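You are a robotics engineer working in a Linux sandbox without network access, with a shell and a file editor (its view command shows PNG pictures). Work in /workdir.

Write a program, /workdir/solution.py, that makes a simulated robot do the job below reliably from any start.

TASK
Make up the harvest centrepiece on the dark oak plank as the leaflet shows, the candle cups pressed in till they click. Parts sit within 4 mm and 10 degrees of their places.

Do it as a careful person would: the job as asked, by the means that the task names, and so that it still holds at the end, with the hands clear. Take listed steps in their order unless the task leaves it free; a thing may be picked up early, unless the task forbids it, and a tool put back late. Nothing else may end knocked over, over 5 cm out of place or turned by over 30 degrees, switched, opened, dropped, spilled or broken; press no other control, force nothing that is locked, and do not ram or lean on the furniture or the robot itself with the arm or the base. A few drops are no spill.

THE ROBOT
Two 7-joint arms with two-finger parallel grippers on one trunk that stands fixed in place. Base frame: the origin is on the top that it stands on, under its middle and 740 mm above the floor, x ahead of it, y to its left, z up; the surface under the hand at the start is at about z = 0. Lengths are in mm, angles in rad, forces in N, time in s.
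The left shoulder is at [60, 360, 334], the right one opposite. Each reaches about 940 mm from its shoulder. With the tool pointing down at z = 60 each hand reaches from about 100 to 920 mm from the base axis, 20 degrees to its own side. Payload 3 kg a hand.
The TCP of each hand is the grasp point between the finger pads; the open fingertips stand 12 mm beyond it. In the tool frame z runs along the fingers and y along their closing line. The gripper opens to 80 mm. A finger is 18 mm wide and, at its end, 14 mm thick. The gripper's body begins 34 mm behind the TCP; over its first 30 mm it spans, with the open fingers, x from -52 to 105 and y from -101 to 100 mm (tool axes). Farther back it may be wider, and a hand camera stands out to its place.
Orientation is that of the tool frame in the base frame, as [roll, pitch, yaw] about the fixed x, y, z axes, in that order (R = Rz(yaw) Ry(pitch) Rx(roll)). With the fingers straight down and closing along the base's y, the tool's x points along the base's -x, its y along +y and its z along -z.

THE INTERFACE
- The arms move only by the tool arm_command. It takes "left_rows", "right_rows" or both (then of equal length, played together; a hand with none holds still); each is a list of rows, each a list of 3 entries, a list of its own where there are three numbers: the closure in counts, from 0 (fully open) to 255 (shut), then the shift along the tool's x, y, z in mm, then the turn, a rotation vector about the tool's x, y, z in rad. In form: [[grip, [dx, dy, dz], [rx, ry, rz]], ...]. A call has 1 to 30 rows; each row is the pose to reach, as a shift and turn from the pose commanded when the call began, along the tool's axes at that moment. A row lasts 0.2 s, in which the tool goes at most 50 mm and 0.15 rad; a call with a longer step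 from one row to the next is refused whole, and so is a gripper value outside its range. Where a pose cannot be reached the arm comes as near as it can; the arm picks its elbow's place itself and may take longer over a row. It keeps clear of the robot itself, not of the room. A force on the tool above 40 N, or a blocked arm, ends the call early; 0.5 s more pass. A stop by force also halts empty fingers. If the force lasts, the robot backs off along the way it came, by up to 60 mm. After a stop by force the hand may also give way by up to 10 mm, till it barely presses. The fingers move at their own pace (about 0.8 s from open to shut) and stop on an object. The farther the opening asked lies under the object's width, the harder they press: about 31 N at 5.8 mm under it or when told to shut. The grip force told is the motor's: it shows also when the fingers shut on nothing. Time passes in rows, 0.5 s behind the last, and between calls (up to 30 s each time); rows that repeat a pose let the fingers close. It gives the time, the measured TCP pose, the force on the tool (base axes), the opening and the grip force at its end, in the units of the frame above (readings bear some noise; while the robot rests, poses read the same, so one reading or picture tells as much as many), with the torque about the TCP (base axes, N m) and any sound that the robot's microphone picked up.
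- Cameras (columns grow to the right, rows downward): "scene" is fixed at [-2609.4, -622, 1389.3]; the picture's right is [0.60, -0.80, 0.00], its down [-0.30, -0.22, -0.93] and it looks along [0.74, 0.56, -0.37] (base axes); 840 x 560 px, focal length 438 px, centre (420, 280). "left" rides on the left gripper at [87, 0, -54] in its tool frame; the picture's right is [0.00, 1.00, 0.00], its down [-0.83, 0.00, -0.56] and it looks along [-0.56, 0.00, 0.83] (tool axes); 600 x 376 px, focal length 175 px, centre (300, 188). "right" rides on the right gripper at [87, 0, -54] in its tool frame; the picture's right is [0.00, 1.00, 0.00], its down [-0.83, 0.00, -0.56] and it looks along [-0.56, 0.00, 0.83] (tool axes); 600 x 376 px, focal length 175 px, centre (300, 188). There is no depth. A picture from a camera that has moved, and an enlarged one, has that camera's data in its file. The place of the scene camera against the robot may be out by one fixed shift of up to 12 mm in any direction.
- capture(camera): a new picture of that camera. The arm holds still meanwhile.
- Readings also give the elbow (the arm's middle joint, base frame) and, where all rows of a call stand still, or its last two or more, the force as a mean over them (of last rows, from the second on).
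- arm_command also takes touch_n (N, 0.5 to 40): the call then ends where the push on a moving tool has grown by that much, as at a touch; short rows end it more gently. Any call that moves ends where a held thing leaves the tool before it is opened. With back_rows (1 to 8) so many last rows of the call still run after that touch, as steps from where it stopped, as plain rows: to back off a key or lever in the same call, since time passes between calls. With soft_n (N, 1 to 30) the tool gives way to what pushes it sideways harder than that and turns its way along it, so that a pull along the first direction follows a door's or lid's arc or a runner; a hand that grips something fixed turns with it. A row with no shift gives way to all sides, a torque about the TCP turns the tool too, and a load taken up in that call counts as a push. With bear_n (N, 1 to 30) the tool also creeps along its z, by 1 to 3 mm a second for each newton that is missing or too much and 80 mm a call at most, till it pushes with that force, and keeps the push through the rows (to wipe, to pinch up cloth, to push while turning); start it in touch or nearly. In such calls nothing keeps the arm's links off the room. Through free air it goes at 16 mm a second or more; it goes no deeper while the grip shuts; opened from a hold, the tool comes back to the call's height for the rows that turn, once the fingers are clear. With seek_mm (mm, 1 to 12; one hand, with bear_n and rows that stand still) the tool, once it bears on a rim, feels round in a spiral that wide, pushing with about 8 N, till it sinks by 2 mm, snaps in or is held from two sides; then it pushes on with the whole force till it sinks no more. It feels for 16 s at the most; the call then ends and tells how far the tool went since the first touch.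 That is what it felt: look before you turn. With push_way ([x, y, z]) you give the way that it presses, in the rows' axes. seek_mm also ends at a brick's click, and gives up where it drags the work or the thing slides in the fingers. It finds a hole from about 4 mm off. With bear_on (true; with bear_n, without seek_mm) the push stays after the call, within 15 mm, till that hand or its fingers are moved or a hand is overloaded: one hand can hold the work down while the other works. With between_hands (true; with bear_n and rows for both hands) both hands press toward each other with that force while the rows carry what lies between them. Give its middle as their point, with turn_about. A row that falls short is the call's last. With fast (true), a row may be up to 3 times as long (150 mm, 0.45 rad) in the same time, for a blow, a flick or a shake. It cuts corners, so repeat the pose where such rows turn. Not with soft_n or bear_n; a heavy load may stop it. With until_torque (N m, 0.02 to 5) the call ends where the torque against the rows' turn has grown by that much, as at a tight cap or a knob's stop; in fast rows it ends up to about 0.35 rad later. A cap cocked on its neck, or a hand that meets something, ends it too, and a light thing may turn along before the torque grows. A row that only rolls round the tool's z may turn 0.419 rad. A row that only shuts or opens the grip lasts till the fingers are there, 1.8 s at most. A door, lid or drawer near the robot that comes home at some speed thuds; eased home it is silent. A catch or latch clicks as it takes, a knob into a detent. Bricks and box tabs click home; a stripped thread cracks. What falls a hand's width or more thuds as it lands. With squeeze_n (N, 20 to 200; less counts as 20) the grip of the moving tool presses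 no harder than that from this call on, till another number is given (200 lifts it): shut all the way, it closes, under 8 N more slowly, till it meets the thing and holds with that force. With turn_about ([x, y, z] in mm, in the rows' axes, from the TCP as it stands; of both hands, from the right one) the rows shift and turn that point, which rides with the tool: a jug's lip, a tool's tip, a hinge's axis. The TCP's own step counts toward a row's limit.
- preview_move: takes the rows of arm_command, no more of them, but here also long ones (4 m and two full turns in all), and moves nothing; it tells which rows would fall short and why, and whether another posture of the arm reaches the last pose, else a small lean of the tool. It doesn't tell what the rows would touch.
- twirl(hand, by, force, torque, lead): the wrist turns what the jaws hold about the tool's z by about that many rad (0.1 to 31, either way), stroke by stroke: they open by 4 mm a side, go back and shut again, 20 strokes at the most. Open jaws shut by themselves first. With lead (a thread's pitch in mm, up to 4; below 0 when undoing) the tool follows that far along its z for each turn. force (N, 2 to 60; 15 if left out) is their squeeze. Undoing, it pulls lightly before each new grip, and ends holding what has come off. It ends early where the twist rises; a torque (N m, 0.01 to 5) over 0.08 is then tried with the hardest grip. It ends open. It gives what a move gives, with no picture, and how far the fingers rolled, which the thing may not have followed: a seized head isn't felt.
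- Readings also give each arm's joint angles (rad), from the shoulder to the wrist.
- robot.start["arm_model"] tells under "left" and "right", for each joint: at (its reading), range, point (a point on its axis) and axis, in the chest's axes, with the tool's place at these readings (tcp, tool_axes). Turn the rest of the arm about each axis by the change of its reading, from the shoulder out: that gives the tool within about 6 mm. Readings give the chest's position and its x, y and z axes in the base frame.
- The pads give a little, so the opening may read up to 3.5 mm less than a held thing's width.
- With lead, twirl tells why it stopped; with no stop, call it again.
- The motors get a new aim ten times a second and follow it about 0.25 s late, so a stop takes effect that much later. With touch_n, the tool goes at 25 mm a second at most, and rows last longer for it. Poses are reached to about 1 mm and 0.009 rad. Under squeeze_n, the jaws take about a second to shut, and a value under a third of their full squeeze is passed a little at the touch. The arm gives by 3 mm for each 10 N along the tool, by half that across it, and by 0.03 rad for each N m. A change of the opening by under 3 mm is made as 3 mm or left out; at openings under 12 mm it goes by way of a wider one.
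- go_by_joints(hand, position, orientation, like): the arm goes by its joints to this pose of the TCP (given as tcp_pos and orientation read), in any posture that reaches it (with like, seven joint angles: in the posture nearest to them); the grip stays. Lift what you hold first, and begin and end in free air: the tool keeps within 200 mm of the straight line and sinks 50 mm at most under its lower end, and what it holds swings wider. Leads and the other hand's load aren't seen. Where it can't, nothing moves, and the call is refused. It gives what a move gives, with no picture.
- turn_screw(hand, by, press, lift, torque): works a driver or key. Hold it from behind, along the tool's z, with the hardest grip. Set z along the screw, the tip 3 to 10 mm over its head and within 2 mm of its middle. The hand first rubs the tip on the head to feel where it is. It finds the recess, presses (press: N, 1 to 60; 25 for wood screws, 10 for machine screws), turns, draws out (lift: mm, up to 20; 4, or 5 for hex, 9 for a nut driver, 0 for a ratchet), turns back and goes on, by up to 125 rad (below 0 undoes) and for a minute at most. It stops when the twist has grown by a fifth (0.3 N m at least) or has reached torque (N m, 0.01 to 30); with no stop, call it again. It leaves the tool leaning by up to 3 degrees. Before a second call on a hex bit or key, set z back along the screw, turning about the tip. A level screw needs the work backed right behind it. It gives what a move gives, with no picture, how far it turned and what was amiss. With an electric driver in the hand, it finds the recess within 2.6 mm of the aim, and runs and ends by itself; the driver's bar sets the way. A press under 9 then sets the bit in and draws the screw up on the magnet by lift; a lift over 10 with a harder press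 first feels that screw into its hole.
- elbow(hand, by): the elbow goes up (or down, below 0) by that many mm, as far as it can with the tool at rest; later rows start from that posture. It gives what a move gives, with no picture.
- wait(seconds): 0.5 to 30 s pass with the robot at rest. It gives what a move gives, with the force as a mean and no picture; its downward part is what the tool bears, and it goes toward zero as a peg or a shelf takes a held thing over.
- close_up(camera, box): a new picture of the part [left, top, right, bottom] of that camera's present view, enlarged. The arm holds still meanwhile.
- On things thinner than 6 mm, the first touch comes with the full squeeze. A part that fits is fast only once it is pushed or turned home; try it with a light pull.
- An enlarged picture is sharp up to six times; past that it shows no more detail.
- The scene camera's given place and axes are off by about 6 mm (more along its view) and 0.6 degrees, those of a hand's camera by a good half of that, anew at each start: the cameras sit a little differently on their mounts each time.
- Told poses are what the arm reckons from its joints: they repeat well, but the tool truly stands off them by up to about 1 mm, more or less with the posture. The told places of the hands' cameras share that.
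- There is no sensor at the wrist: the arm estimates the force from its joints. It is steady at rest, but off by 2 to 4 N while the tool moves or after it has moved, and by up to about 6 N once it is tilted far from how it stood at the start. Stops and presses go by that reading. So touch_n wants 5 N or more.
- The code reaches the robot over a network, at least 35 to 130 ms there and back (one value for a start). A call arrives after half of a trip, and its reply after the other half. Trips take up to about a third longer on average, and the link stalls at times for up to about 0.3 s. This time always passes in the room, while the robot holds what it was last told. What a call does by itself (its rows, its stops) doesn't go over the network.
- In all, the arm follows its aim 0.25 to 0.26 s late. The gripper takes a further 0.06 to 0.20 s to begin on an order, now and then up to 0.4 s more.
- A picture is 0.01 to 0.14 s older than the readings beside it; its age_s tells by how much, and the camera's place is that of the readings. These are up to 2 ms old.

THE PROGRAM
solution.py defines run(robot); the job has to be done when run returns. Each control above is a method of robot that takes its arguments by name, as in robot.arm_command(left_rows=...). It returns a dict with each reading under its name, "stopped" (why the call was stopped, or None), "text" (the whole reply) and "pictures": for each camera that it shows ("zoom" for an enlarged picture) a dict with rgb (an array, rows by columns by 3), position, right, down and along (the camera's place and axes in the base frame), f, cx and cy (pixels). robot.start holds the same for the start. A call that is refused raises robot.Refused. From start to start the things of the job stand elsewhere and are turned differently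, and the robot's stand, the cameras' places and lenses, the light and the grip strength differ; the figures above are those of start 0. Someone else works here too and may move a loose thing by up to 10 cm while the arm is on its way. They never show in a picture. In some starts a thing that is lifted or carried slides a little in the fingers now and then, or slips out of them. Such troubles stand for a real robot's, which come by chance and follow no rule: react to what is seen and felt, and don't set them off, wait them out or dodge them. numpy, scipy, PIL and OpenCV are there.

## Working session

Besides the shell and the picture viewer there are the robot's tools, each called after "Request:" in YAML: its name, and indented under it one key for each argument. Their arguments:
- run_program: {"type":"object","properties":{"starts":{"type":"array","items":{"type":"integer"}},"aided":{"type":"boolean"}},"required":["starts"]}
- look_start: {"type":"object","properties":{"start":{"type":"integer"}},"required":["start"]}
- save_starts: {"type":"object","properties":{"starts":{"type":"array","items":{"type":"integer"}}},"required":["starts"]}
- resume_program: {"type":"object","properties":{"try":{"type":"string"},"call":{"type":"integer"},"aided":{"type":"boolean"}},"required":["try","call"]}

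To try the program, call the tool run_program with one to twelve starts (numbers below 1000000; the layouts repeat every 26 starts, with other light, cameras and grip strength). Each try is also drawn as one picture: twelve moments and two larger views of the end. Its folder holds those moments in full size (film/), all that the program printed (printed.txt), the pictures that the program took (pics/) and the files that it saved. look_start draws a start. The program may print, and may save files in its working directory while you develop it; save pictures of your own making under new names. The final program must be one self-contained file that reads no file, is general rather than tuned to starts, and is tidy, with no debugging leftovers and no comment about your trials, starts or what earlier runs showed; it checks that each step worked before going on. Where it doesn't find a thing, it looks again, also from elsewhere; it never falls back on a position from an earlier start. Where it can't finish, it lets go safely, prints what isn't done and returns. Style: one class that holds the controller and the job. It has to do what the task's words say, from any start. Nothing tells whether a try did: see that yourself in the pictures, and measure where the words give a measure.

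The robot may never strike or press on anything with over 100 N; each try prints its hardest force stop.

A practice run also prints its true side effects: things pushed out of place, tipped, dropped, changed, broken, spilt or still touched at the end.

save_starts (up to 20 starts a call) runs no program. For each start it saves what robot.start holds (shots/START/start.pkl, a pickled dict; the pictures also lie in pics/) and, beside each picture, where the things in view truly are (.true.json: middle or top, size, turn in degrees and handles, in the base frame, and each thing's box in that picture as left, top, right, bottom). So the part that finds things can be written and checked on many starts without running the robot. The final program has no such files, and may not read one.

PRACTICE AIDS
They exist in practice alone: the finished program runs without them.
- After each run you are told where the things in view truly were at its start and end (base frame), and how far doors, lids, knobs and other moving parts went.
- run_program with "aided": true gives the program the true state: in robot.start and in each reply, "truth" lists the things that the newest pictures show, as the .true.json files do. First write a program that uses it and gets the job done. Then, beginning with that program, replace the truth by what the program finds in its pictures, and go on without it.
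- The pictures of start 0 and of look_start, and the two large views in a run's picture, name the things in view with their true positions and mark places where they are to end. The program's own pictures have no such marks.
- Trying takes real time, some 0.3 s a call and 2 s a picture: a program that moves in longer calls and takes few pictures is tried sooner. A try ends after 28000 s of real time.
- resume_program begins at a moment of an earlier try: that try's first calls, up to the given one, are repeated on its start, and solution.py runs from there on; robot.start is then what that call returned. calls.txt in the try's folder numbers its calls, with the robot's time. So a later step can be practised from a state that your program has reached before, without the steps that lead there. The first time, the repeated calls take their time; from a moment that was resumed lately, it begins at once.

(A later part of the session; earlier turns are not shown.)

```bash
cd /workdir && cat src/60_job.py
```

```text
    # ------------------------------------------------------------ planning

    def seat(self, sort, hole):
        return upright(sort, (*on_board(self.boards["plank"], HOLES[hole])[:2], sort.seat))

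    def roominess(self, points, without):
        """How well the hands can work at points: clear of things, edges, the arms' bases and places tried before."""
        (x, y, _), (right, left, _) = points.T, self.extent
        gaps = [distance_to(body, points) for body in self.obstacles(without)[1:]]
        near_bases = sum(np.maximum(320 - norm((points - shoulder(hand))[:, :2], axis=1), 0) for hand in HANDS)
        tried = sum(np.maximum(120 - norm(points - used, axis=1), 0) for used in self.stopovers)
        room = np.min(gaps + [x - 40, y - right - 40, left - y - 40], 0)
        return np.minimum(room, 120) - near_bases ** 2 / 200 - 2 * tried

    def free_spots(self, near, without=None):
        """Roomy places on the bench, those near a point first."""
        right, left, depth = self.extent
        points = grid(np.arange(150, depth - 160, 15), np.arange(right + 130, left - 130, 15), 20).reshape(-1, 3)
        worth = self.roominess(points, without) - 0.12 * norm(points - near, axis=1)
        worth[clearance(np.insert(points, 3, 45, 1)[:, None], self.obstacles(without)[1:]) < 0] = -np.inf
        for _ in range(5):
            if worth.max() > -np.inf:
                spot = points[worth.argmax()]
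                worth[norm(points - spot, axis=1) < 150] = -np.inf
                yield spot * (1, 1, 0)

    def choose(self, holds, *stages):
        """The best hand and hold, with a move for each stage's tool poses; else None.

        The cheapest poses are checked for the whole arm, and priced anew, till the cheapest are all checked."""
        own = np.array([hold.cost for hold in holds])
        for _ in range(500):
            totals = {hand: own + sum(cheapest(ways, hand, len(holds)) for ways in stages) for hand in HANDS}
            hand = self.holder() or min(HANDS, key=lambda hand: totals[hand].min())
            number = totals[hand].argmin()
            if totals[hand][number] > 40:
                break
            picks = [(ways, np.where(ways.number == number, ways.cost[hand], np.inf).argmin()) for ways in stages]
            unchecked = [(ways, k) for ways, k in picks if (hand, k) not in ways.checked]
            if not unchecked:
                return SimpleNamespace(hand=hand, hold=holds[number], cost=totals[hand][number], direct=True,
                                       moves=[ways.checked[hand, k] for ways, k in picks])
            ways, k = unchecked[-1]
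            move = self.posture_above(hand, ways.p[k], ways.R[k], unit(ways.up[k]), ways.solids)
            twins = ways.twin == ways.twin[k]
            ways.cost[hand][twins] = ways.risk[twins] + (move.cost if move else np.inf)
            ways.cost[hand][k] -= 1
            ways.checked[hand, k] = move and SimpleNamespace(**vars(move), opening=ways.opening[k])
        return None

    def plan_stopover(self, sort, hole, options, stages, part=None, height=0):
        """The best plan to lay a part down so that it can be taken from there to its hole; else None."""
        seat, solids, proper = self.seat(sort, hole), self.obstacles(part), holds(sort, sort.grips[0])
        mounting = tool_poses(proper, seat, solids, True)
        best = None
        for tilt in resting_tilts(sort):
            for tried, spot in enumerate(self.free_spots(seat.tip, part)):
                for rest in resting_poses(sort, spot + height * Z, tilt):
                    plan = self.choose(options, *stages, tool_poses(options, rest, solids, True, *stages))
                    if plan and plan.cost + 6 < cost_of(best):
                        onward = self.choose(proper, tool_poses(proper, rest, solids, False, mounting), mounting)
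                        plan.direct, plan.cost = False, plan.cost + min(cost_of(onward), 20) + 3 + 6 * (tilt > 2)
                        best = min(best, plan, key=cost_of)
                if cost_of(best) < 15 + 4 * tried:
                    return best
                if tried and not best:
                    break
        return best

    def plan_grasp(self, part, hole):
        """The best plan to take a part to its hole, directly or by way of a stopover; else None."""
        sort, solids, seat = part.sort, self.obstacles(part), self.seat(part.sort, hole)
        slender = sort.family in ("posy", "candle") and abs(part.axis[2]) < 0.3
        best = None
        for swivel, grip in itertools.product(SWIVELS if slender else [0], sort.grips):
            if cost_of(best) > 16 and (taken := swivelled(part, np.mean(grip[1]), swivel, solids)):
                options, askew = holds(sort, grip), swivel != 0
                taking = tool_poses(options, taken, solids + askew * part_solids(part), False, wide=askew)
                if self.choose(options, taking):
                    plan = self.choose(options, taking, tool_poses(options, seat, solids, True, taking))
                    dbg("direct", swivel, grip[0], grip[2], show(plan))  #DBG
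                    best = min(best, plan, key=cost_of)
                    if cost_of(best) > 13:
                        plan = self.plan_stopover(sort, hole, options, [taking], part)
                        dbg("stopover", show(plan))  #DBG
                        best = min(best, plan, key=cost_of)
        return best

    def plan_nudge(self, part):
        """A way to push a part that lies too near something into the open; else None."""
        others, balls = self.obstacles(part)[1:], part_balls(part)
        lowest = part_points(part.sort, part.tip, part.axis)[:, 2].min()
        middle = np.append(balls[:, :2].mean(0), max(lowest, 0) + 4)
        edges = [place[2] + k * np.pi / 2 for place in (*self.boards.values(), self.leaflet) for k in range(4)]
        lengths, openings, options = np.arange(0, 241, 20), (0, 0.35 * part.sort.length), []
        for heading in (*np.radians(np.arange(0, 360, 15)), *edges):
            way, side, _ = rot(2, heading).T
            gaps = clearance(carried(balls, np.outer(lengths, way), np.eye(3)), others, 30)
            room = self.roominess(middle + np.outer(lengths, way), part)
            gains = (room - room[0])[np.cumprod((gaps > min(gaps[0], 0) - 3) & (room > room[0] - 12)) > 0]
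            for k, aside, opening in itertools.product(range(len(gains))[2:5:2], range(-16, 17, 8), openings):
                cost = (abs(aside) / 3 + 3 * (not opening) - (gains[k] + gains.max() + lengths[k]) / 8
                        + self.random.uniform(0, 2))
                options += pushes(part_solids(part), others, middle + aside * side, lengths[k] * way, opening, cost)
        return self.easiest(options, others)

    def plan_slide(self, hole):
        """A way to push the plank's end with that hole back, the plank turning a little as it slides; else None."""
        place, end = self.boards["plank"], np.sign(HOLES[hole, 0])
        plank = [board_solid("plank", place)] + [body for part in self.placed.values() for body in part_solids(part)]
        others = [body for body in self.obstacles()[1:] if distance_to(plank[0], body.centre * (1, 1, 0)) > 1]
        back, xs, options = rot(2, place[2]) @ Y, np.linspace(-170, 170, 50), []
        rear = on_board(place, np.outer(xs, X) + (0, 62, 20))
        ways = np.arange(2, max(PLANK_LEEWAY - norm((place - [*self.slid_from, place][0])[:2]), 3), 2)
        for aside in end * np.arange(0, 61, 10):
            swept = rear + np.multiply.outer(np.outer(ways, 1 + xs * aside / PLANK_SPREAD ** 2), back)
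            way = 2 * np.cumprod(clearance(np.insert(swept, 3, 3, 2), others) > 0).sum()
            at_fingers, at_hole = way * (1 + np.array([aside, HOLES[hole, 0]]) * aside / PLANK_SPREAD ** 2)
            if at_hole > 12:
                options += pushes(plank, others, on_board(place, (aside, -60, 14)), min(at_fingers, 42) * back, 0,
                                  -at_hole / 2)
        return self.easiest(options, others + plank)

    def easiest(self, options, solids):
        """The best of these pushes that an arm can make, with that arm's posture above it; else None."""
        best = None
        for push, hand in itertools.product(sorted(options, key=cost_of), HANDS):
            if push.cost + 5 < cost_of(best):
                posture = self.posture_above(hand, push.p, push.R, Z, solids, push.shift, 30 * Z)
                if cost_of(posture) < 10 and push.cost + 2 * posture.cost < cost_of(best):
                    best = SimpleNamespace(**vars(push) | vars(posture) | {"cost": push.cost + 2 * posture.cost})
        return best

    def cramped(self, part, hole):
        """Whether the hands have hardly any room at a hole, as close to an arm's base."""
        proper = holds(part.sort, part.sort.grips[0])
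        mounting = tool_poses(proper, self.seat(part.sort, hole), self.obstacles(part), True)
        return cost_of(self.choose(proper, mounting)) > 6.5

    # ------------------------------------------------------------ handling

    def go(self, posture):
        if not self.travel(posture.hand, posture.q):
            raise Setback(f"the {posture.hand} arm finds no way")

    def holder(self):
        return next((hand for hand in HANDS if self.held[hand]), None)

    def in_hand(self, hand):
        return moved(self.held[hand], *self.pose(hand))

    def pick_up(self, part, hold, grasp):
        hand, sort, up = grasp.hand, part.sort, grasp.up
        self.set_jaws(hand, grasp.opening, squeeze_n=20 if sort.family in ("gourd", "posy") else 30)
        self.go(grasp)
        above = grasp.p + min(grasp.height, 60) * up
        self.shift(hand, above - self.pose(hand)[0], step=8)
        view = self.picture_of(hand, middle_of(part), 60)
        aside, fit = offset_in(view, part)
        dbg("  check", view.n, aside, fit)  #DBG
        if aside > 8 or fit < 0.1:
            self.failed[hand].append((above, grasp.R))
            raise Setback(f"the {sort.name} is not where it was")
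        if self.home_in(hand, above - 5 * up, grasp.R, 0.6) and self.feel_to(hand, grasp.p, 2.5):
            if not self.state["stopped"]:
                self.home_in(hand, grasp.p, grasp.R, 0.8)
            self.close_on(hand, hold)
        dbg("  shut", self.opening(hand), self.state[hand + "_grip_force"], self.pose(hand)[0] - grasp.p, self.force(hand))  #DBG
        if self.squeeze(hand) < 5 or not min(0.72 * hold.width, hold.width - 3.2) < self.opening(hand) < hold.width + 4:
            self.failed[hand].append((above, grasp.R))
            self.set_jaws(hand, grasp.opening + 6, rest=2)
            self.shift(hand, grasp.p + 85 * up - self.pose(hand)[0], step=8)
            raise Setback(f"the fingers didn't get round the {sort.name}")
        self.loose = [other for other in self.loose if other is not part]
        self.held[hand] = hold
        self.shift(hand, 30 * Z, step=5)
        self.shift(hand, 60 * Z, step=12)
        self.check_hold(hand)

    def shove(self, move, force):
        """Push something along the bench with the fingers, no harder than that."""
        hand = move.hand
        dbg("shove", hand, move.p, move.shift)  #DBG
        self.in_doubt = True
        self.set_jaws(hand, move.opening)
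        self.go(move)
        if self.feel_to(hand, move.p, 3):
            self.shift(hand, move.shift, step=2.5, touch_n=force)
            dbg("shoved", self.pose(hand)[0] - move.p, self.force(hand))  #DBG
            self.shift(hand, -8 * unit(move.shift))
        self.shift(hand, 90 * Z, step=12)
        self.set_jaws(hand, 80)

    def let_go(self, hand, opening):
        """Open the fingers and draw them clear; gives the part as it was left."""
        part = self.in_hand(hand)
        self.set_jaws(hand, opening, rest=2)
        self.held[hand] = None
        self.shift(hand, -45 * self.pose(hand)[1][:, 2], step=8)
        self.shift(hand, 50 * Z)
        return part

    def lay_down(self, move):
        """Lay the held part on a free place of the bench, from where it can be taken anew."""
        self.go(move)
        self.set_down(move.hand, move.opening)

    def set_down(self, hand, opening):
        """Lower the held part till it touches, and leave it there."""
        part = self.in_hand(hand)
        height = part_points(part.sort, part.tip, part.axis)[:, 2].min()
        if self.feel_to(hand, self.pose(hand)[0] + (10 - height) * Z, 4):
            self.shift(hand, -10 * Z, step=0.6, touch_n=5)
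        self.check_hold(hand)
        dbg("laid", self.in_hand(hand).tip, degrees_between(self.in_hand(hand).axis, Z), self.force(hand))  #DBG
        self.loose.append(self.let_go(hand, opening))
        self.stopovers.append(middle_of(self.loose[-1]))

    def put_aside(self, hand, hole):
        """Lay down a held part that cannot go into its hole as it is."""
        hold = self.held[hand]
        self.park(OTHER[hand])
        self.shift(hand, Z * np.clip(120 - self.in_hand(hand).tip[2], 0, 60), step=8)
        self.check_hold(hand)
        for height in (0, 6, 14):
            plan = self.plan_stopover(hold.sort, hole, [hold], [], height=height)
            if plan:
                self.lay_down(plan.moves[0])
                return
        raise Setback(f"the {hold.sort.name} can be neither mounted nor laid down as it is held")

    def measure_hold(self, hand, marks=()):
        """With the other hand's camera, see how the part sits in the fingers; tell whether that could be done.

        The marks are holes of the plank to be seen along with it, which tie the plank to the same pictures."""
        part = self.in_hand(hand)
        sort = part.sort
        points = np.vstack([part.tip + np.outer((0, 6, 12, 20, min(sort.middle, 50)), part.axis), *marks])
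        views = self.look_around(OTHER[hand], points, 35, 2, (42, 30, 54) if sort.family == "candle" else (24, 35, 46))
        self.check_hold(hand)
        if len(views) < 2 or (marks and not self.anchor(views)):
            dbg("NO MEASURE", len(views))  #DBG
            return False
        if sort.family == "candle":
            views.append(self.picture_of(hand, points[:5], 30))
        p, R = self.pose(hand)

        def doubt(tip, axis):
            slide = tip - part.tip + (axis - part.axis) * (part.axis @ (p - part.tip))
            aside = (tip + axis * (axis @ (p - tip)) - p) @ R[:, 1]
            return (5 * max(abs(aside) - 2, 0) + 10 * max(norm(slide) - 12, 0) + 0.3 * norm(tip - part.tip)
                    + 0.3 * degrees_between(axis, part.axis))

        rough, fine = (matcher(sort, views, middle_of(part), detail, self.alike(part)) for detail in (0.9, 0.25))
        found = max((refine(sort, rough, middle_of(part), turn(R[:, 1] * swing) @ part.axis, spread, 10, doubt)
                     for swing, spread in ((0, 2), (0, 6), (0.4, 4), (-0.4, 4))), key=lambda pose: pose.score)
        found = refine(sort, fine, middle_of(found), found.axis, 0.8, 14, doubt)
        dbg("measured", sort.name, R.T @ (found.tip - part.tip), degrees_between(found.axis, part.axis), "fit", found.fit, "open", self.opening(hand), "sep", round(degrees_between(views[0].p - part.tip, views[1].p - part.tip)), dump("hold", (slim(views), found)))  #DBG
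        if not all(tip_shows(view, found) for view in views[:2]):
            dbg("NO TIP")  #DBG
            return False
        vars(self.held[hand]).update(vars(seen_from(found, p, R)))
        return True

    def measure_in_the_open(self, hand):
        """Hold the part up between the arms to measure the hold there, and look at the plank's holes."""
        hold = self.held[hand]
        self.park(OTHER[hand])
        self.shift(hand, 45 * Z)
        for spot in self.free_spots(np.array([330, -60 * SIDE[hand], 0])):
            plan = self.choose([hold], tool_poses([hold], upright(hold.sort, spot + 70 * Z), self.obstacles(), True))
            if plan and self.travel(hand, plan.moves[0].q) and self.measure_hold(hand):
                break
            self.park(OTHER[hand])
        holes = on_board(self.boards["plank"], HOLES)[self.free_holes()] + 3 * Z
        for watcher in (OTHER[hand], hand):
            if self.park(OTHER[hand]) and self.anchor(self.look_around(watcher, holes, 20, 1, (60, 75, 45))):
                return
        raise Setback("the plank is not where it was")

    def pose_over(self, hand, hole, height):
        """The nearest tool pose that has the held part upright, its tip so high over the hole's mouth."""
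        part, R = self.in_hand(hand), self.pose(hand)[1]
        R = Rotation.align_vectors([Z], [part.axis])[0].as_matrix() @ R
        tip = (*self.seat(part.sort, hole).tip[:2], part.sort.mouth + height)
        return tip - R @ self.held[hand].tip, R

    def can_right(self, hand, hole):
        """Whether a small turn sets the held part upright, with room for the gripper all the way down."""
        sort = self.held[hand].sort
        p, R = self.pose_over(hand, hole, sort.seat - sort.mouth)
        gap = clearance(carried(PALM, p + np.outer((0, 25, 50), Z), R), self.obstacles()).min()
        return gap > -1 and degrees_between(self.in_hand(hand).axis, Z) < 12

    def bring_over(self, hand, hole):
        """Carry the held part to just above its hole; gives the move, or None if this hold allows none."""
        hold = self.held[hand]
        for _ in range(4):
            self.park(OTHER[hand])
            plan = self.choose([hold], tool_poses([hold], self.seat(hold.sort, hole), self.obstacles(), True))
            dbg("over", show(plan), plan and plan.moves[0].q)  #DBG
            if plan and self.travel(hand, plan.moves[0].q):
                lower = self.pose(hand)[0] + Z * (hold.sort.mouth + 22 - self.in_hand(hand).tip[2])
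                if not self.feel_to(hand, lower, 4):
                    self.shift(hand, 20 * Z)
                self.check_hold(hand)
                return plan.moves[0]
        return None

    def bear_down(self, hand, idle):
        """Push the held part down till it is home or bears all it may; tell whether it is well in its hole.

        A cup is pressed till it clicks. The others fit loosely and are frail: they sink the last bit by themselves."""
        sort, entry = self.held[hand].sort, self.pose(hand)[0]
        self.shift(hand, np.zeros(3), rest=2)
        for _ in range(40):
            self.check_hold(hand)
            left, push = self.in_hand(hand).tip[2] - sort.seat, self.force(hand) - idle
            dbg("  push", left, push, self.pose(hand)[0][:2] - entry[:2], self.clicked)  #DBG
            limit = 3.5 if sort is not CUP else 6 if left > 13 else 31
            if self.clicked or push[2] > limit or left < (-7 if sort is CUP else 1.3):
                break
            if left > 8 or sort is not CUP:
                entry = self.pose(hand)[0]
            aside = (0.06 * push + 0.7 * (entry - self.pose(hand)[0])) * (1, 1, 0)
            self.shift(hand, aside - Z * (1.6 if sort is CUP else 1.2), step=0.7, rest=2)
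        self.shift(hand, 0.3 * max(push[2] - 1, 0) * Z, step=3, rest=1)
        return left < 8 if sort is not CUP else self.clicked or (left < 11 and push[2] > 10)

    def push_home(self, hand, hole, aside):
        """Lower the part into its hole; tell whether it went in, or else draw it back.

        A cup that is well in would bring the plank up with it, so it is gripped anew and pressed again instead."""
        hold = self.held[hand]
        sort, (p, R) = hold.sort, self.pose_over(hand, hole, 4)
        self.home_in(hand, p + aside, R)
        idle, self.clicked = self.force(hand), False
        dbg("  aligned", self.pose(hand)[0] - p - aside, self.force(hand))  #DBG
        self.shift(hand, -Z * (2 + sort.mouth - sort.seat), step=0.8, touch_n=5)
        if not self.bear_down(hand, idle):
            self.shift(hand, Z * (sort.mouth + 22 - self.in_hand(hand).tip[2]), step=3)
            return False
        for _ in range(4):
            if sort is not CUP or self.clicked:
                break
            self.set_jaws(hand, hold.width + 6, rest=2)
            self.close_on(hand, hold)
            self.bear_down(hand, idle)
        if sort is CUP and not self.clicked:
            print(f"Not done: the cup in hole {hole + 1} is pressed in but has not clicked.")
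        return True

    def mount_part(self, hand, hole):
        """Put the held part into its hole and let go; tell whether this hold allowed it."""
        hold, holes = self.held[hand], on_board(self.boards["plank"], HOLES)
        mark = min(holes[self.free_holes()], key=lambda other: norm(other - holes[hole])) + 3 * Z
        move, misses = self.bring_over(hand, hole), 0
        for _ in range(7):
            if not move:
                break
            tip = hold.tip
            if not self.measure_hold(hand, [mark]):
                self.measure_in_the_open(hand)
                move = self.bring_over(hand, hole)
            elif not self.can_right(hand, hole):
                self.shift(hand, 45 * Z)
                move = self.bring_over(hand, hole)
            self.park(OTHER[hand])
            if move and self.home_in(hand, *self.pose_over(hand, hole, 20), 1.5) and norm(hold.tip - tip) < 10:
                if self.push_home(hand, hole, rot(2, 2.1 * misses) @ X * 1.3 * (misses > 1)):
                    self.placed[hold.sort.name, hole] = self.seat(hold.sort, hole)
                    self.failed, self.stopovers = {hand: [] for hand in HANDS}, []
                    self.let_go(hand, move.opening)
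                    return True
                misses += 1
            self.check_hold(hand)
        return False

    # ------------------------------------------------------------ the job

    def check_seat(self, sort, hole):
        """Look whether a mounted part stands at its place; if it doesn't, it is to be found and mounted anew."""
        part = self.placed[sort.name, hole]
        points = part.tip + np.outer(np.linspace(sort.mouth - sort.seat + 5, min(sort.length, 110), 4), Z)
        views = self.look_with_either(points, 45, 2, (35, 50), part)
        if len(views) < 2:
            return
        self.anchor(views)
        part = self.placed[sort.name, hole]
        match = matcher(sort, views, middle_of(part), 0.35, self.alike(part), sort.mouth)
        found = refine(sort, match, middle_of(part), Z, 2, 14, lambda tip, axis: 4 * norm(tip - part.tip))
        dbg("verify", sort.name, middle_of(found) - middle_of(part), degrees_between(found.axis, Z), "fit", found.fit, dump("verify", (slim(views), found)))  #DBG
        off = np.abs(middle_of(found) - middle_of(part)) / (5, 5, 7 if sort is POSY else 4)
        if found.fit < 0.15 or off.max() > 1 or degrees_between(found.axis, Z) > 13:
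            del self.placed[sort.name, hole]
            raise Setback(f"the {sort.name} doesn't sit at its place")

    def fetch(self, sort, hole):
        """Pick up a part of that sort, or else make more room for that: at its hole or where it lies."""
        parts = [part for part in self.loose if part.sort is sort]
        if not parts:
            raise Setback(f"no {sort.name} is to be seen")
        part = min(parts, key=lambda part: norm(part.tip - self.seat(sort, hole).tip))
        self.examine(part)
        for hand in HANDS:
            self.park(hand)
        if len(self.slid_from) < 3 and self.cramped(part, hole) and (move := self.plan_slide(hole)):
            self.slid_from.append(self.boards["plank"])
            self.shove(move, 32)
        elif plan := self.plan_grasp(part, hole):
            self.pick_up(part, plan.hold, plan.moves[0])
            if not plan.direct:
                self.lay_down(plan.moves[1])
        elif move := self.plan_nudge(part):
            self.stopovers.append(middle_of(part))
            self.shove(move, 8)
        else:
            raise Setback(f"the fingers cannot get at the {sort.name}")

    def fit_in(self, sort, hole):
        """Bring a part to its place, or at least a step nearer to it."""
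        if self.in_doubt:
            self.take_stock()
        if not self.holder():
            self.fetch(sort, hole)
        hand = self.holder()
        if hand and not self.mount_part(hand, hole):
            self.put_aside(hand, hole)
        elif hand and sort is not CUP:
            self.check_seat(sort, hole)

    def look_over(self):
        """See that all that was mounted still stands; the cups are held by their clicks."""
        keys = [(sort, hole) for step in STEPS[1:] for sort, hole in step]
        middles = np.array([middle_of(self.placed[sort.name, hole]) for sort, hole in keys])
        views = self.look_with_either(middles + 130 * Z, 150, 2, (60, 75))
        for sort, hole in keys:
            part = self.placed[sort.name, hole]
            dbg("final", sort.name, agreement(part, showing(views, middle_of(part)), sort.mouth))  #DBG
            if agreement(part, showing(views, middle_of(part)), sort.mouth) < 0.3:
                self.check_seat(sort, hole)

    def to_do(self):
        return [(sort, hole) for step in STEPS for sort, hole in step if (sort.name, hole) not in self.placed]

    def make_up(self):
        """Mount the parts in the leaflet's order, whatever happens on the way, and take the hands clear."""
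        for hand in HANDS:
            self.shift(hand, Z * max(400 - self.pose(hand)[0][2], 0), step=40)
        goes = Counter()
        while self.to_do() and max(goes.values(), default=0) < MOST_GOES:
            sort, hole = self.to_do()[0]
            dbg("=====", sort.name, hole, "t", self.state["time"], "cpu", time.process_time())  #DBG
            try:
                self.fit_in(sort, hole)
                if not self.to_do():
                    self.look_over()
            except (Setback, self.robot.Refused) as trouble:
                print(f"Looking again: {trouble}.")
                dbg("SETBACK", trouble)  #DBG
                self.in_doubt = True
            goes.update((sort.name, hole) for sort, hole in self.to_do()[:1])
        self.wind_up()

    def wind_up(self):
        """Let go of anything still held, take both hands clear and say what isn't done."""
        hand = self.holder()
        for release in (lambda: self.put_aside(hand, self.to_do()[0][1]), lambda: self.set_down(hand, 60)):
            try:
                if self.holder():
                    release()
            except (Setback, self.robot.Refused) as trouble:
                print(f"While letting go: {trouble}.")
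        for hand in HANDS:
            self.park(hand)
        if self.to_do():
            print("Not done: " + ", ".join(f"the {sort.name} in hole {hole + 1}" for sort, hole in self.to_do()) + ".")
        dbg("END", self.state["time"], "cpu", time.process_time(), self.boards.get("plank"))  #DBG


def run(robot):
    Centrepiece(robot).make_up()
```

```bash
cd /workdir && cat src/40_motion.py src/35_grasp.py
```

```text
# ---------------------------------------------------------------- the controller and the job

MOST_GOES = 12  # at one part
JAW_STEP = 3.2  # the least change of the opening that the gripper makes


class Setback(Exception):
    """A step that did not work out."""


class Centrepiece:
    def __init__(self, robot):
        self.robot = robot
        self.state = robot.start
        self.random = np.random.default_rng(0)
        self.grip = {hand: 0 for hand in HANDS}
        self.held = {hand: None for hand in HANDS}
        self.mount = {hand: np.zeros(6) for hand in HANDS}
        self.failed = {hand: [] for hand in HANDS}
        self.tint = {}
        self.boards = {}
        self.leaflet = None
        self.extent = (-1000.0, 1000.0, 720.0)
        self.in_doubt = True
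        self.clicked = False
        self.slid_from = []
        self.loose = []
        self.placed = {}
        self.vain_looks = []
        self.stopovers = []

    # ------------------------------------------------------------ readings and plain moves

    def pose(self, hand):
        return (np.array(self.state[hand + "_tcp_pos"], float),
                Rotation.from_euler("xyz", self.state[hand + "_orientation"]).as_matrix())

    def joints(self, hand):
        return np.array(self.state[hand + "_joint angles"], float)

    def opening(self, hand):
        return self.state[hand + "_opening"]

    def squeeze(self, hand):
        return self.state[hand + "_grip_force"]

    def force(self, hand):
        return np.array(self.state.get(hand + "_mean force", self.state[hand + "_ft_force"]), float)

    def shift(self, hand, by, step=20.0, rest=0, spin=np.zeros(3), **options):
        """Move the tool in a straight line; tell whether it went all the way."""
        p, R = self.pose(hand)
        count = int(np.clip(np.ceil(max(norm(by) / step, norm(spin) / 0.05)), 1, 30 - rest))
        rows = [[self.grip[hand], (R.T @ by * share).tolist(), (R.T @ spin * share).tolist()]
                for share in np.minimum(1, np.arange(1, count + rest + 1) / count)]
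        self.state = self.robot.arm_command(**{hand + "_rows": rows}, **options)
        self.clicked |= "snap" in str(self.state.get("heard"))
        if self.state["stopped"] or "heard" in self.state: dbg("  shift", hand, by, self.state["stopped"], self.state.get("heard"), self.force(hand))  #DBG
        if not self.state["stopped"] and norm(self.pose(hand)[0] - p - by) > 4 and norm(by) > 12: T = carried(self.tool_balls(hand), *self.pose(hand)); dbg("SHORT", hand, by, self.pose(hand)[0] - p - by, "own", gap_between(T, link_balls(hand, self.joints(hand))[:9]), "other", gap_between(T, self.arm_balls(OTHER[hand])), gap_between(link_balls(hand, self.joints(hand))[6:], self.arm_balls(OTHER[hand])), "plinth", float(clearance(T, PLINTHS)), "mast", float(clearance(T, MAST)), "joint", joint_room(self.joints(hand)).min())  #DBG
        return not self.state["stopped"] and norm(self.pose(hand)[0] - p - by) < 3

    def feel_to(self, hand, p, step):
        """Move the tool to a point, but not past a touch that recurs at one place; tell whether it got there."""
        for _ in range(4):
            before = self.pose(hand)[0]
            if self.shift(hand, p - before, step=step, touch_n=7):
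                break
            self.check_hold(hand)
            if norm(self.pose(hand)[0] - before) < 2:
                break
            step = min(step, 1.5)
        return norm(self.pose(hand)[0] - p) < 3

    def home_in(self, hand, p, R, within=0.45):
        """Correct the tool's pose till its reading agrees with the one wanted."""
        for _ in range(6):
            at, axes = self.pose(hand)
            spin = Rotation.from_matrix(R @ axes.T).as_rotvec()
            spin *= norm(spin) > within / 50
            if norm(p - at) < within and not spin.any():
                break
            self.shift(hand, (p - at) * (1 if norm(p - at) > 1.5 else 0.6), step=8, rest=1, spin=spin)
            if self.state["stopped"]:
                return False
        return norm(self.pose(hand)[0] - p) < within + 1.5

    def set_jaws(self, hand, opening, rest=0, **options):
        self.grip[hand] = int(round(255 * (1 - np.clip(opening / 80, 0, 1))))
        self.shift(hand, np.zeros(3), rest=rest, **options)

    def close_on(self, hand, hold):
        """Shut the fingers on a part; a gourd is frail, so they close on it step by step till they just hold it."""
        if hold.sort.family != "gourd":
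            return self.set_jaws(hand, 0, rest=3)
        first = min(80 * (1 - self.grip[hand] / 255) - JAW_STEP, hold.width + 1)
        for opening in np.arange(first, 0.7 * hold.width, -JAW_STEP):
            self.set_jaws(hand, opening, rest=2)
            if self.squeeze(hand) > 6.5:
                break

    def check_hold(self, hand):
        hold = self.held[hand]
        if hold and self.squeeze(hand) < 4:
            self.close_on(hand, hold)
        if hold and (self.squeeze(hand) < 4 or self.opening(hand) < 0.4 * hold.width):
            self.held[hand] = None
            raise Setback(f"the {hold.sort.name} is not in the fingers")

    # ------------------------------------------------------------ keeping clear

    def parts(self):
        return self.loose + list(self.placed.values())

    def obstacles(self, without=None):
        wall = solid((self.extent[2] + 490, 0, 0), (500, 3000, 3000))
        solids = [BENCH, wall, *MAST, *PLINTHS]
        solids += [board_solid(name, place) for name, place in self.boards.items()]
        if self.leaflet is not None:
            solids += leaflet_solids(self.leaflet)
        return solids + [body for part in self.parts() if part is not without for body in part_solids(part)]

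    def tool_balls(self, hand):
        balls = [PALM, finger_balls(self.opening(hand))[::3]]
        if self.held[hand]:
            balls.append(part_balls(self.held[hand]))
        return np.vstack(balls)

    def arm_balls(self, hand, laden=True):
        q = self.joints(hand)
        tool = self.tool_balls(hand) if laden else np.vstack([PALM, finger_balls(self.opening(hand)) + (0, 0, 0, 1.5)])
        return np.vstack([link_balls(hand, q), carried(tool, *self.pose(hand))])

    def room(self, hand, q, solids, other, with_tool=True):
        """The least gap that postures leave to the things; the robot guards itself, so less will do there."""
        links, other = link_balls(hand, q), other[other[:, 3] > 7]
        trunk, arm = links[..., :9, :], links[..., 6:, :]
        tool = carried(self.tool_balls(hand), *joint_frames(hand, q)[-1])
        guarded = np.minimum.reduce([
            clearance(tool, KEEP_OUT), gap_between(links[..., 3:, :], other) - 32, gap_between(tool, other[2:]) - 20,
            gap_between(links[..., 19:, :], trunk) - 30, gap_between(tool, trunk[..., 2:, :]) - 20,
            gap_between(tool, links[..., 15:19, :]) + 15])
        return np.minimum.reduce([
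            clearance(arm, solids), clearance(tool, solids if with_tool else []), 1.5 * guarded + 4,
            clearance(links[..., 6:15, :], MAST, 90) - 28, clearance(tool, MAST) - 5,
            300 * (q[..., 1] + 1.05), 860 - links[..., 2].max(-1)])

    def best_posture(self, hand, p, R, onward=(), need=25.0, solids=None):
        """An easy posture for a tool pose in free air, from which these straight moves can go onward; else None."""
        q = postures(hand, p, R)
        solids, other = solids or self.obstacles(), self.arm_balls(OTHER[hand])
        failures = sum(norm(p - at) < 40 and norm(R - axes) < 0.5 for at, axes in self.failed[hand])
        cost = awkwardness(q) + 0.2 * norm(q - self.joints(hand), axis=1) + 4 * failures
        order = np.argsort(cost)[:60:1 + min(len(q) // 20, 3)]
        order = order[self.room(hand, q[order], solids, other) > need] if len(q) else order
        q, end, cost = q[order], q[order], cost[order]
        for shift in onward:
            if len(q):
                end, miss = follow(hand, end, shift)
                gap = self.room(hand, end, solids, other, with_tool=False)
                cost = cost + (strain(end) + np.maximum(40 - gap, 0) / 25) / len(onward)
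                free = (miss < 2) & (joint_room(end).min(-1) > 0.06) & (gap > 5)
                q, end, cost = q[free], end[free], cost[free]
        return SimpleNamespace(hand=hand, q=q[cost.argmin()], cost=cost.min()) if len(q) else None

    def posture_above(self, hand, p, R, up, solids, *onward):
        """A posture from which the tool can come straight down to a pose, from less high if need be; else None."""
        for height, cost in ((85, 0), (50, 2)):
            if posture := self.best_posture(hand, p + height * up, R, [-height * up, *onward], 5, solids):
                return SimpleNamespace(hand=hand, q=posture.q, cost=posture.cost + cost, p=p, R=R, up=up, height=height)
        return None

    def route(self, hand, goal, margin):
        """Postures that lead to the goal by free, straight joint moves (two trees grown together)."""
        start, solids, other = self.joints(hand), self.obstacles(), self.arm_balls(OTHER[hand])
        ends = np.array([start, goal])
        end_room = self.room(hand, ends, solids, other)

        def advance(a, b):
            q = np.linspace(a, b, int(np.abs(b - a).max() / 0.04) + 2)
            need = np.minimum(margin, (end_room - 3 + 25 * norm(q[:, None] - ends, axis=2)).min(1))
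            blocked = np.flatnonzero(self.room(hand, q, solids, other) < need)
            return (q[max(blocked[0] - 2, 0)], False) if len(blocked) else (b, True)

        def grow(tree, target):
            branch = min(tree, key=lambda way: norm(way[-1] - target))
            q, arrived = advance(branch[-1], target)
            if arrived or norm(q - branch[-1]) > 0.1:
                branch = branch + [q]
                tree.append(branch)
            return branch, arrived

        if advance(start, goal)[1]:
            return [goal]
        trees = [[[start]], [[goal]]]
        raised = np.vstack([follow(hand, ends, lift * Z)[0] for lift in (50, 110, 180)])
        for k in range(400):
            around = self.random.dirichlet((1, 1, 1, 1)) @ np.vstack([ends, raised[-2:]])
            sample = raised[k] if k < len(raised) else around + self.random.normal(size=7) * min(0.15 + k / 150, 1)
            out, _ = grow(trees[k % 2], np.clip(sample, LIMITS[:, 0] + 0.2, LIMITS[:, 1] - 0.2))
            back, joined = grow(trees[1 - k % 2], out[-1])
            if joined:
                way = (out + back[-2::-1])[::-1 if k % 2 else 1]
                short, i = [], 0
                while i < len(way) - 1:
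                    i = next(j for j in range(len(way) - 1, i, -1) if j == i + 1 or advance(way[i], way[j])[1])
                    short.append(way[i])
                return short
        return None

    def swing(self, hand, goal):
        """One straight joint move, in pieces short enough for the robot to take as they are."""
        q = np.linspace(self.joints(hand), goal, 21)
        path, axes = joint_frames(hand, q)[-1]
        bulge = norm(path - np.linspace(path[0], path[-1], 21), axis=1).max()
        if bulge < 150 and path[:, 2].min() > min(path[0, 2], path[-1, 2]) - 35:
            try:
                self.state = self.robot.go_by_joints(hand=hand, position=path[-1].tolist(),
                                                     orientation=roll_pitch_yaw(axes[-1]), like=goal.tolist())
                if self.state["stopped"] or norm(np.array(self.state[hand + "_elbow"]) - joint_frames(hand, goal)[3][0]) > 20 or "heard" in self.state: dbg("SWING", hand, self.state["stopped"], self.state.get("heard"), goal, self.joints(hand) - goal)  #DBG
                return not self.state["stopped"] and norm(self.pose(hand)[0] - path[-1]) < 5
            except self.robot.Refused:
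                if norm(path[-1] - path[0]) < 40 and np.abs(q[-1] - q[0]).max() < 0.4:
                    dbg("REFUSED", hand, sys.exc_info()[1], q[0], goal)  #DBG
                    return False
        return self.swing(hand, q[10]) and self.swing(hand, goal)

    def travel(self, hand, goal):
        """Take the arm to a posture through free air; tell whether it got there."""
        if np.abs(self.joints(hand) - goal).max() < 0.004:
            return True
        for margin in (35, 50, 20):
            way = self.route(hand, goal, margin)
            if not way: dbg("NO ROUTE", hand, margin, self.joints(hand), goal, "other", self.joints(OTHER[hand]))  #DBG
            arrived = bool(way) and all(self.swing(hand, q) for q in way)
            self.check_hold(hand)
            if arrived:
                return True
        self.failed[hand].append(joint_frames(hand, goal)[-1])
        return False

    def park(self, hand):
        return np.abs(self.joints(hand) - REST).max() < 0.1 or self.travel(hand, REST)

# ---------------------------------------------------------------- ways to hold and to push

RUN_UP = 12  # mm of free travel before a push
SWIVELS = (0, 0.4, -0.4, 0.7, -0.7, 0.95, -0.95)  # closing fingers turn a slender part square to their pads


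def upright(sort, tip):
    return SimpleNamespace(sort=sort, tip=np.asarray(tip, float), axis=Z)


def holds(sort, grip):
    """Poses of a part in the tool's frame for one way to hold it, each with a cost."""
    width, heights, skews = grip
    found = []
    for height, back, pitch, skew in itertools.product(heights, (0, 3, 6, 8.5), range(-176, 177, 8), skews):
        R = rot(0, np.radians(skew)) @ tool_axes(0, pitch)
        p = height * Z - back * R[:, 2]
        hold = seen_from(upright(sort, (0, 0, 0)), p, R)
        solids = part_solids(hold)
        firm = [body for body, (colour, _) in zip(solids, sort.pieces) if colour != "heather"]
        if clearance(PALM, solids) > 4 and clearance(finger_balls(width + 4), firm) > 1:
            hold.width = width
            hold.cost = (back / 8) ** 2 + (skew / 22) ** 2 + max(p[2] + 3 - sort.length, 3 - p[2], 0) / 1.5
            found.append(hold)
    return found


def way_out(R, sideways):
    """The direction in which open fingers leave what lies between them: the steepest, or along the fingers."""
    return -R[..., 2] if sideways else unit(Z - R[..., 2:, 1] * R[..., :, 1])


def tool_poses(holds, part, solids, letting_go, matching=None, wide=False):
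    """All free tool poses at which a part at that pose lies in the fingers as one of the holds says.

    Each has its hold's number, the fingers' opening, the way up from it, and a cost for each hand."""
    step, margin = (10, 3) if len(holds) > 1 else (4, 0)
    spins = frame_along(part.axis) @ rot(2, np.radians(np.arange(0, 360, step)))
    R = (spins @ np.array([frame_along(hold.axis).T for hold in holds])[:, None]).reshape(-1, 3, 3)
    number = np.arange(len(R)) // len(spins)
    p = part.tip - np.einsum("nij,nj->ni", R, np.array([hold.tip for hold in holds])[number])
    ways = SimpleNamespace(p=p, R=R, number=number, gap=np.full(len(R), 30.0))
    sideways = part.axis[2] > 0.5 and holds[0].width < 20

    def keep(chosen):
        vars(ways).update({name: values[chosen] for name, values in vars(ways).items()})

    def swept_gap(balls, lengths):
        if not len(ways.p):
            return ways.gap
        shifts = [k * (Z if letting_go else way_out(ways.R, sideways)) for k in lengths]
        shifts += [-k * ways.R[:, :, 2] for k in (20, 45) if letting_go]
        gap = np.min([clearance(carried(balls, ways.p + shift, ways.R), solids[1:], 30) for shift in shifts], 0)
        return np.where(clearance(carried(balls, ways.p, ways.R), [BENCH]) > 1.2, np.minimum(gap, ways.gap), 0)

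    keep((R[:, 2, 2] < -0.2) & (np.abs(R[:, 2, 1]) < 0.75))
    if matching:
        keep(np.isin(ways.number, matching.number[np.minimum(*matching.cost.values()) < 25]))
    plays = (12, 6) if letting_go else (60, 45, 32) if wide else (18, 6)
    keep(np.max([swept_gap(finger_balls(holds[0].width + play)[::4], (0,)) for play in plays], 0) > 1)
    ways.gap = swept_gap(PALM + (0, 0, 0, margin), (0, 25, 55))
    keep(ways.gap > 1)
    gaps = [swept_gap(finger_balls(holds[0].width + play), (0, 20)) for play in plays]
    tight = np.array([np.where(gap > 1, 9 / (np.abs(gap) + 1) + 6 / play, np.inf) for gap, play in zip(gaps, plays)])
    ways.opening = holds[0].width + np.array(plays)[tight.argmin(0)]
    ways.risk = (tight.min(0) + letting_go * (14 / (ways.gap + 2) - 0.4)
                 + 0.6 * (degrees_between(ways.R[:, :, 2], -Z) / 45) ** 2 + 2 * ways.R[:, 2, 1] ** 2)
    keep(ways.risk < np.inf)
    ways.up = 85 * (Z + 0 * ways.p if letting_go else way_out(ways.R, sideways))
    _, first, ways.twin = np.unique(np.rint(ways.R * 50).astype(int).reshape(-1, 9), True, True, axis=0)
    ways.cost = {hand: ways.risk + least_awkwardness(hand, (ways.p + ways.up)[first], ways.R[first])[ways.twin] + 0.5
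                 for hand in HANDS}
    ways.solids, ways.checked = solids, {}
    return ways


def swivelled(part, height, angle, solids):
    """A lying part once closing fingers have turned it about that height of its axis; None if there is no room."""
    pivot = part.tip + height * part.axis
    poses = [moved(part, pivot - R @ pivot, R) for R in rot(2, np.linspace(0, angle, 6))]
    gaps = clearance(np.array([part_balls(pose) for pose in poses]), solids[1:])
    return poses[-1] if gaps.min() > min(gaps[0], 0) - 1 else None


def pushes(thing, others, point, shift, opening, cost):
    """The free tool poses just short of a thing's solids from which the fingers can push it, at that point."""
    way, fingers = unit(shift), finger_balls(opening)
    side, tool = np.cross(Z, way), np.vstack([fingers, PALM + (0, 0, 0, 3)])
    others = [body for body in others + KEEP_OUT if distance_to(body, point) < 280]
    leans = [0 * Z] + [angle * axis for angle in (0.4, -0.4, 0.8, -0.8) for axis in (way, side)]
    for yaw, lean in itertools.product(range(0, 360, 180 if opening else 45), leans):
        R = turn(lean) @ np.column_stack([way, side, Z]) @ tool_axes(yaw)
        line = point - Z * (fingers[:, :3] @ R[2] - fingers[:, 3]).min() - np.outer(np.arange(100, -1, -2), way)
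        for p in line[clearance(carried(fingers[::2], line, R), thing, 1) < 0][:1] - RUN_UP * way:
            down = carried(tool, p + np.outer((60, 25, 0), Z), R)
            gap = min(clearance(down, thing + others, 8).min(), clearance(carried(PALM, p, R), [BENCH]) - 10,
                      clearance(carried(tool, np.linspace(p, p + shift + RUN_UP * way, 6), R), others, 8).min())
            if gap > 1 and clearance(carried(PALM, p + RUN_UP * way, R), thing) > 6 and opening * abs(R[2, 1]) < 9:
                yield SimpleNamespace(p=p, R=R, shift=shift + RUN_UP * way, opening=opening,
                                      cost=cost + 4 * norm(lean) - gap / 2)


def cheapest(ways, hand, count):
    """For each hold, the least cost of its tool poses."""
    least = np.full(count, np.inf)
    np.minimum.at(least, ways.number, ways.cost[hand])
    return least


def cost_of(plan):
    return plan.cost if plan else np.inf


def resting_tilts(sort):
    """The tilts at which a part rests on the bench, first the one with its tip down."""
    tilts = np.radians(np.arange(35, 91))
    lowest = (np.outer(np.cos(tilts), sort.points[:, 2]) - np.outer(np.sin(tilts), sort.points[:, 0])).argmin(1)
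    tilt = min([*tilts[sort.points[lowest, 2] > 10], np.pi / 2]) + {"gourd": 0.02, "posy": -0.05}.get(sort.family, 0)
    return {"cup": [tilt, 1.85, np.pi], "gourd": [tilt, 1.6, tilt - 0.3, 2.45], "candle": [0, tilt],
            "posy": [tilt]}[sort.family]


def resting_poses(sort, spot, tilt):
    for around in np.radians((0, 90, -90, 180, 45, -135, -45, 135)):
        axis = rot(2, around) @ rot(1, tilt) @ Z
        tip = spot - 0.55 * sort.length * axis
        lowest = part_points(sort, tip, axis)[:, 2].min()
        yield SimpleNamespace(sort=sort, axis=axis, tip=tip + Z * (1 + spot[2] - lowest))
```

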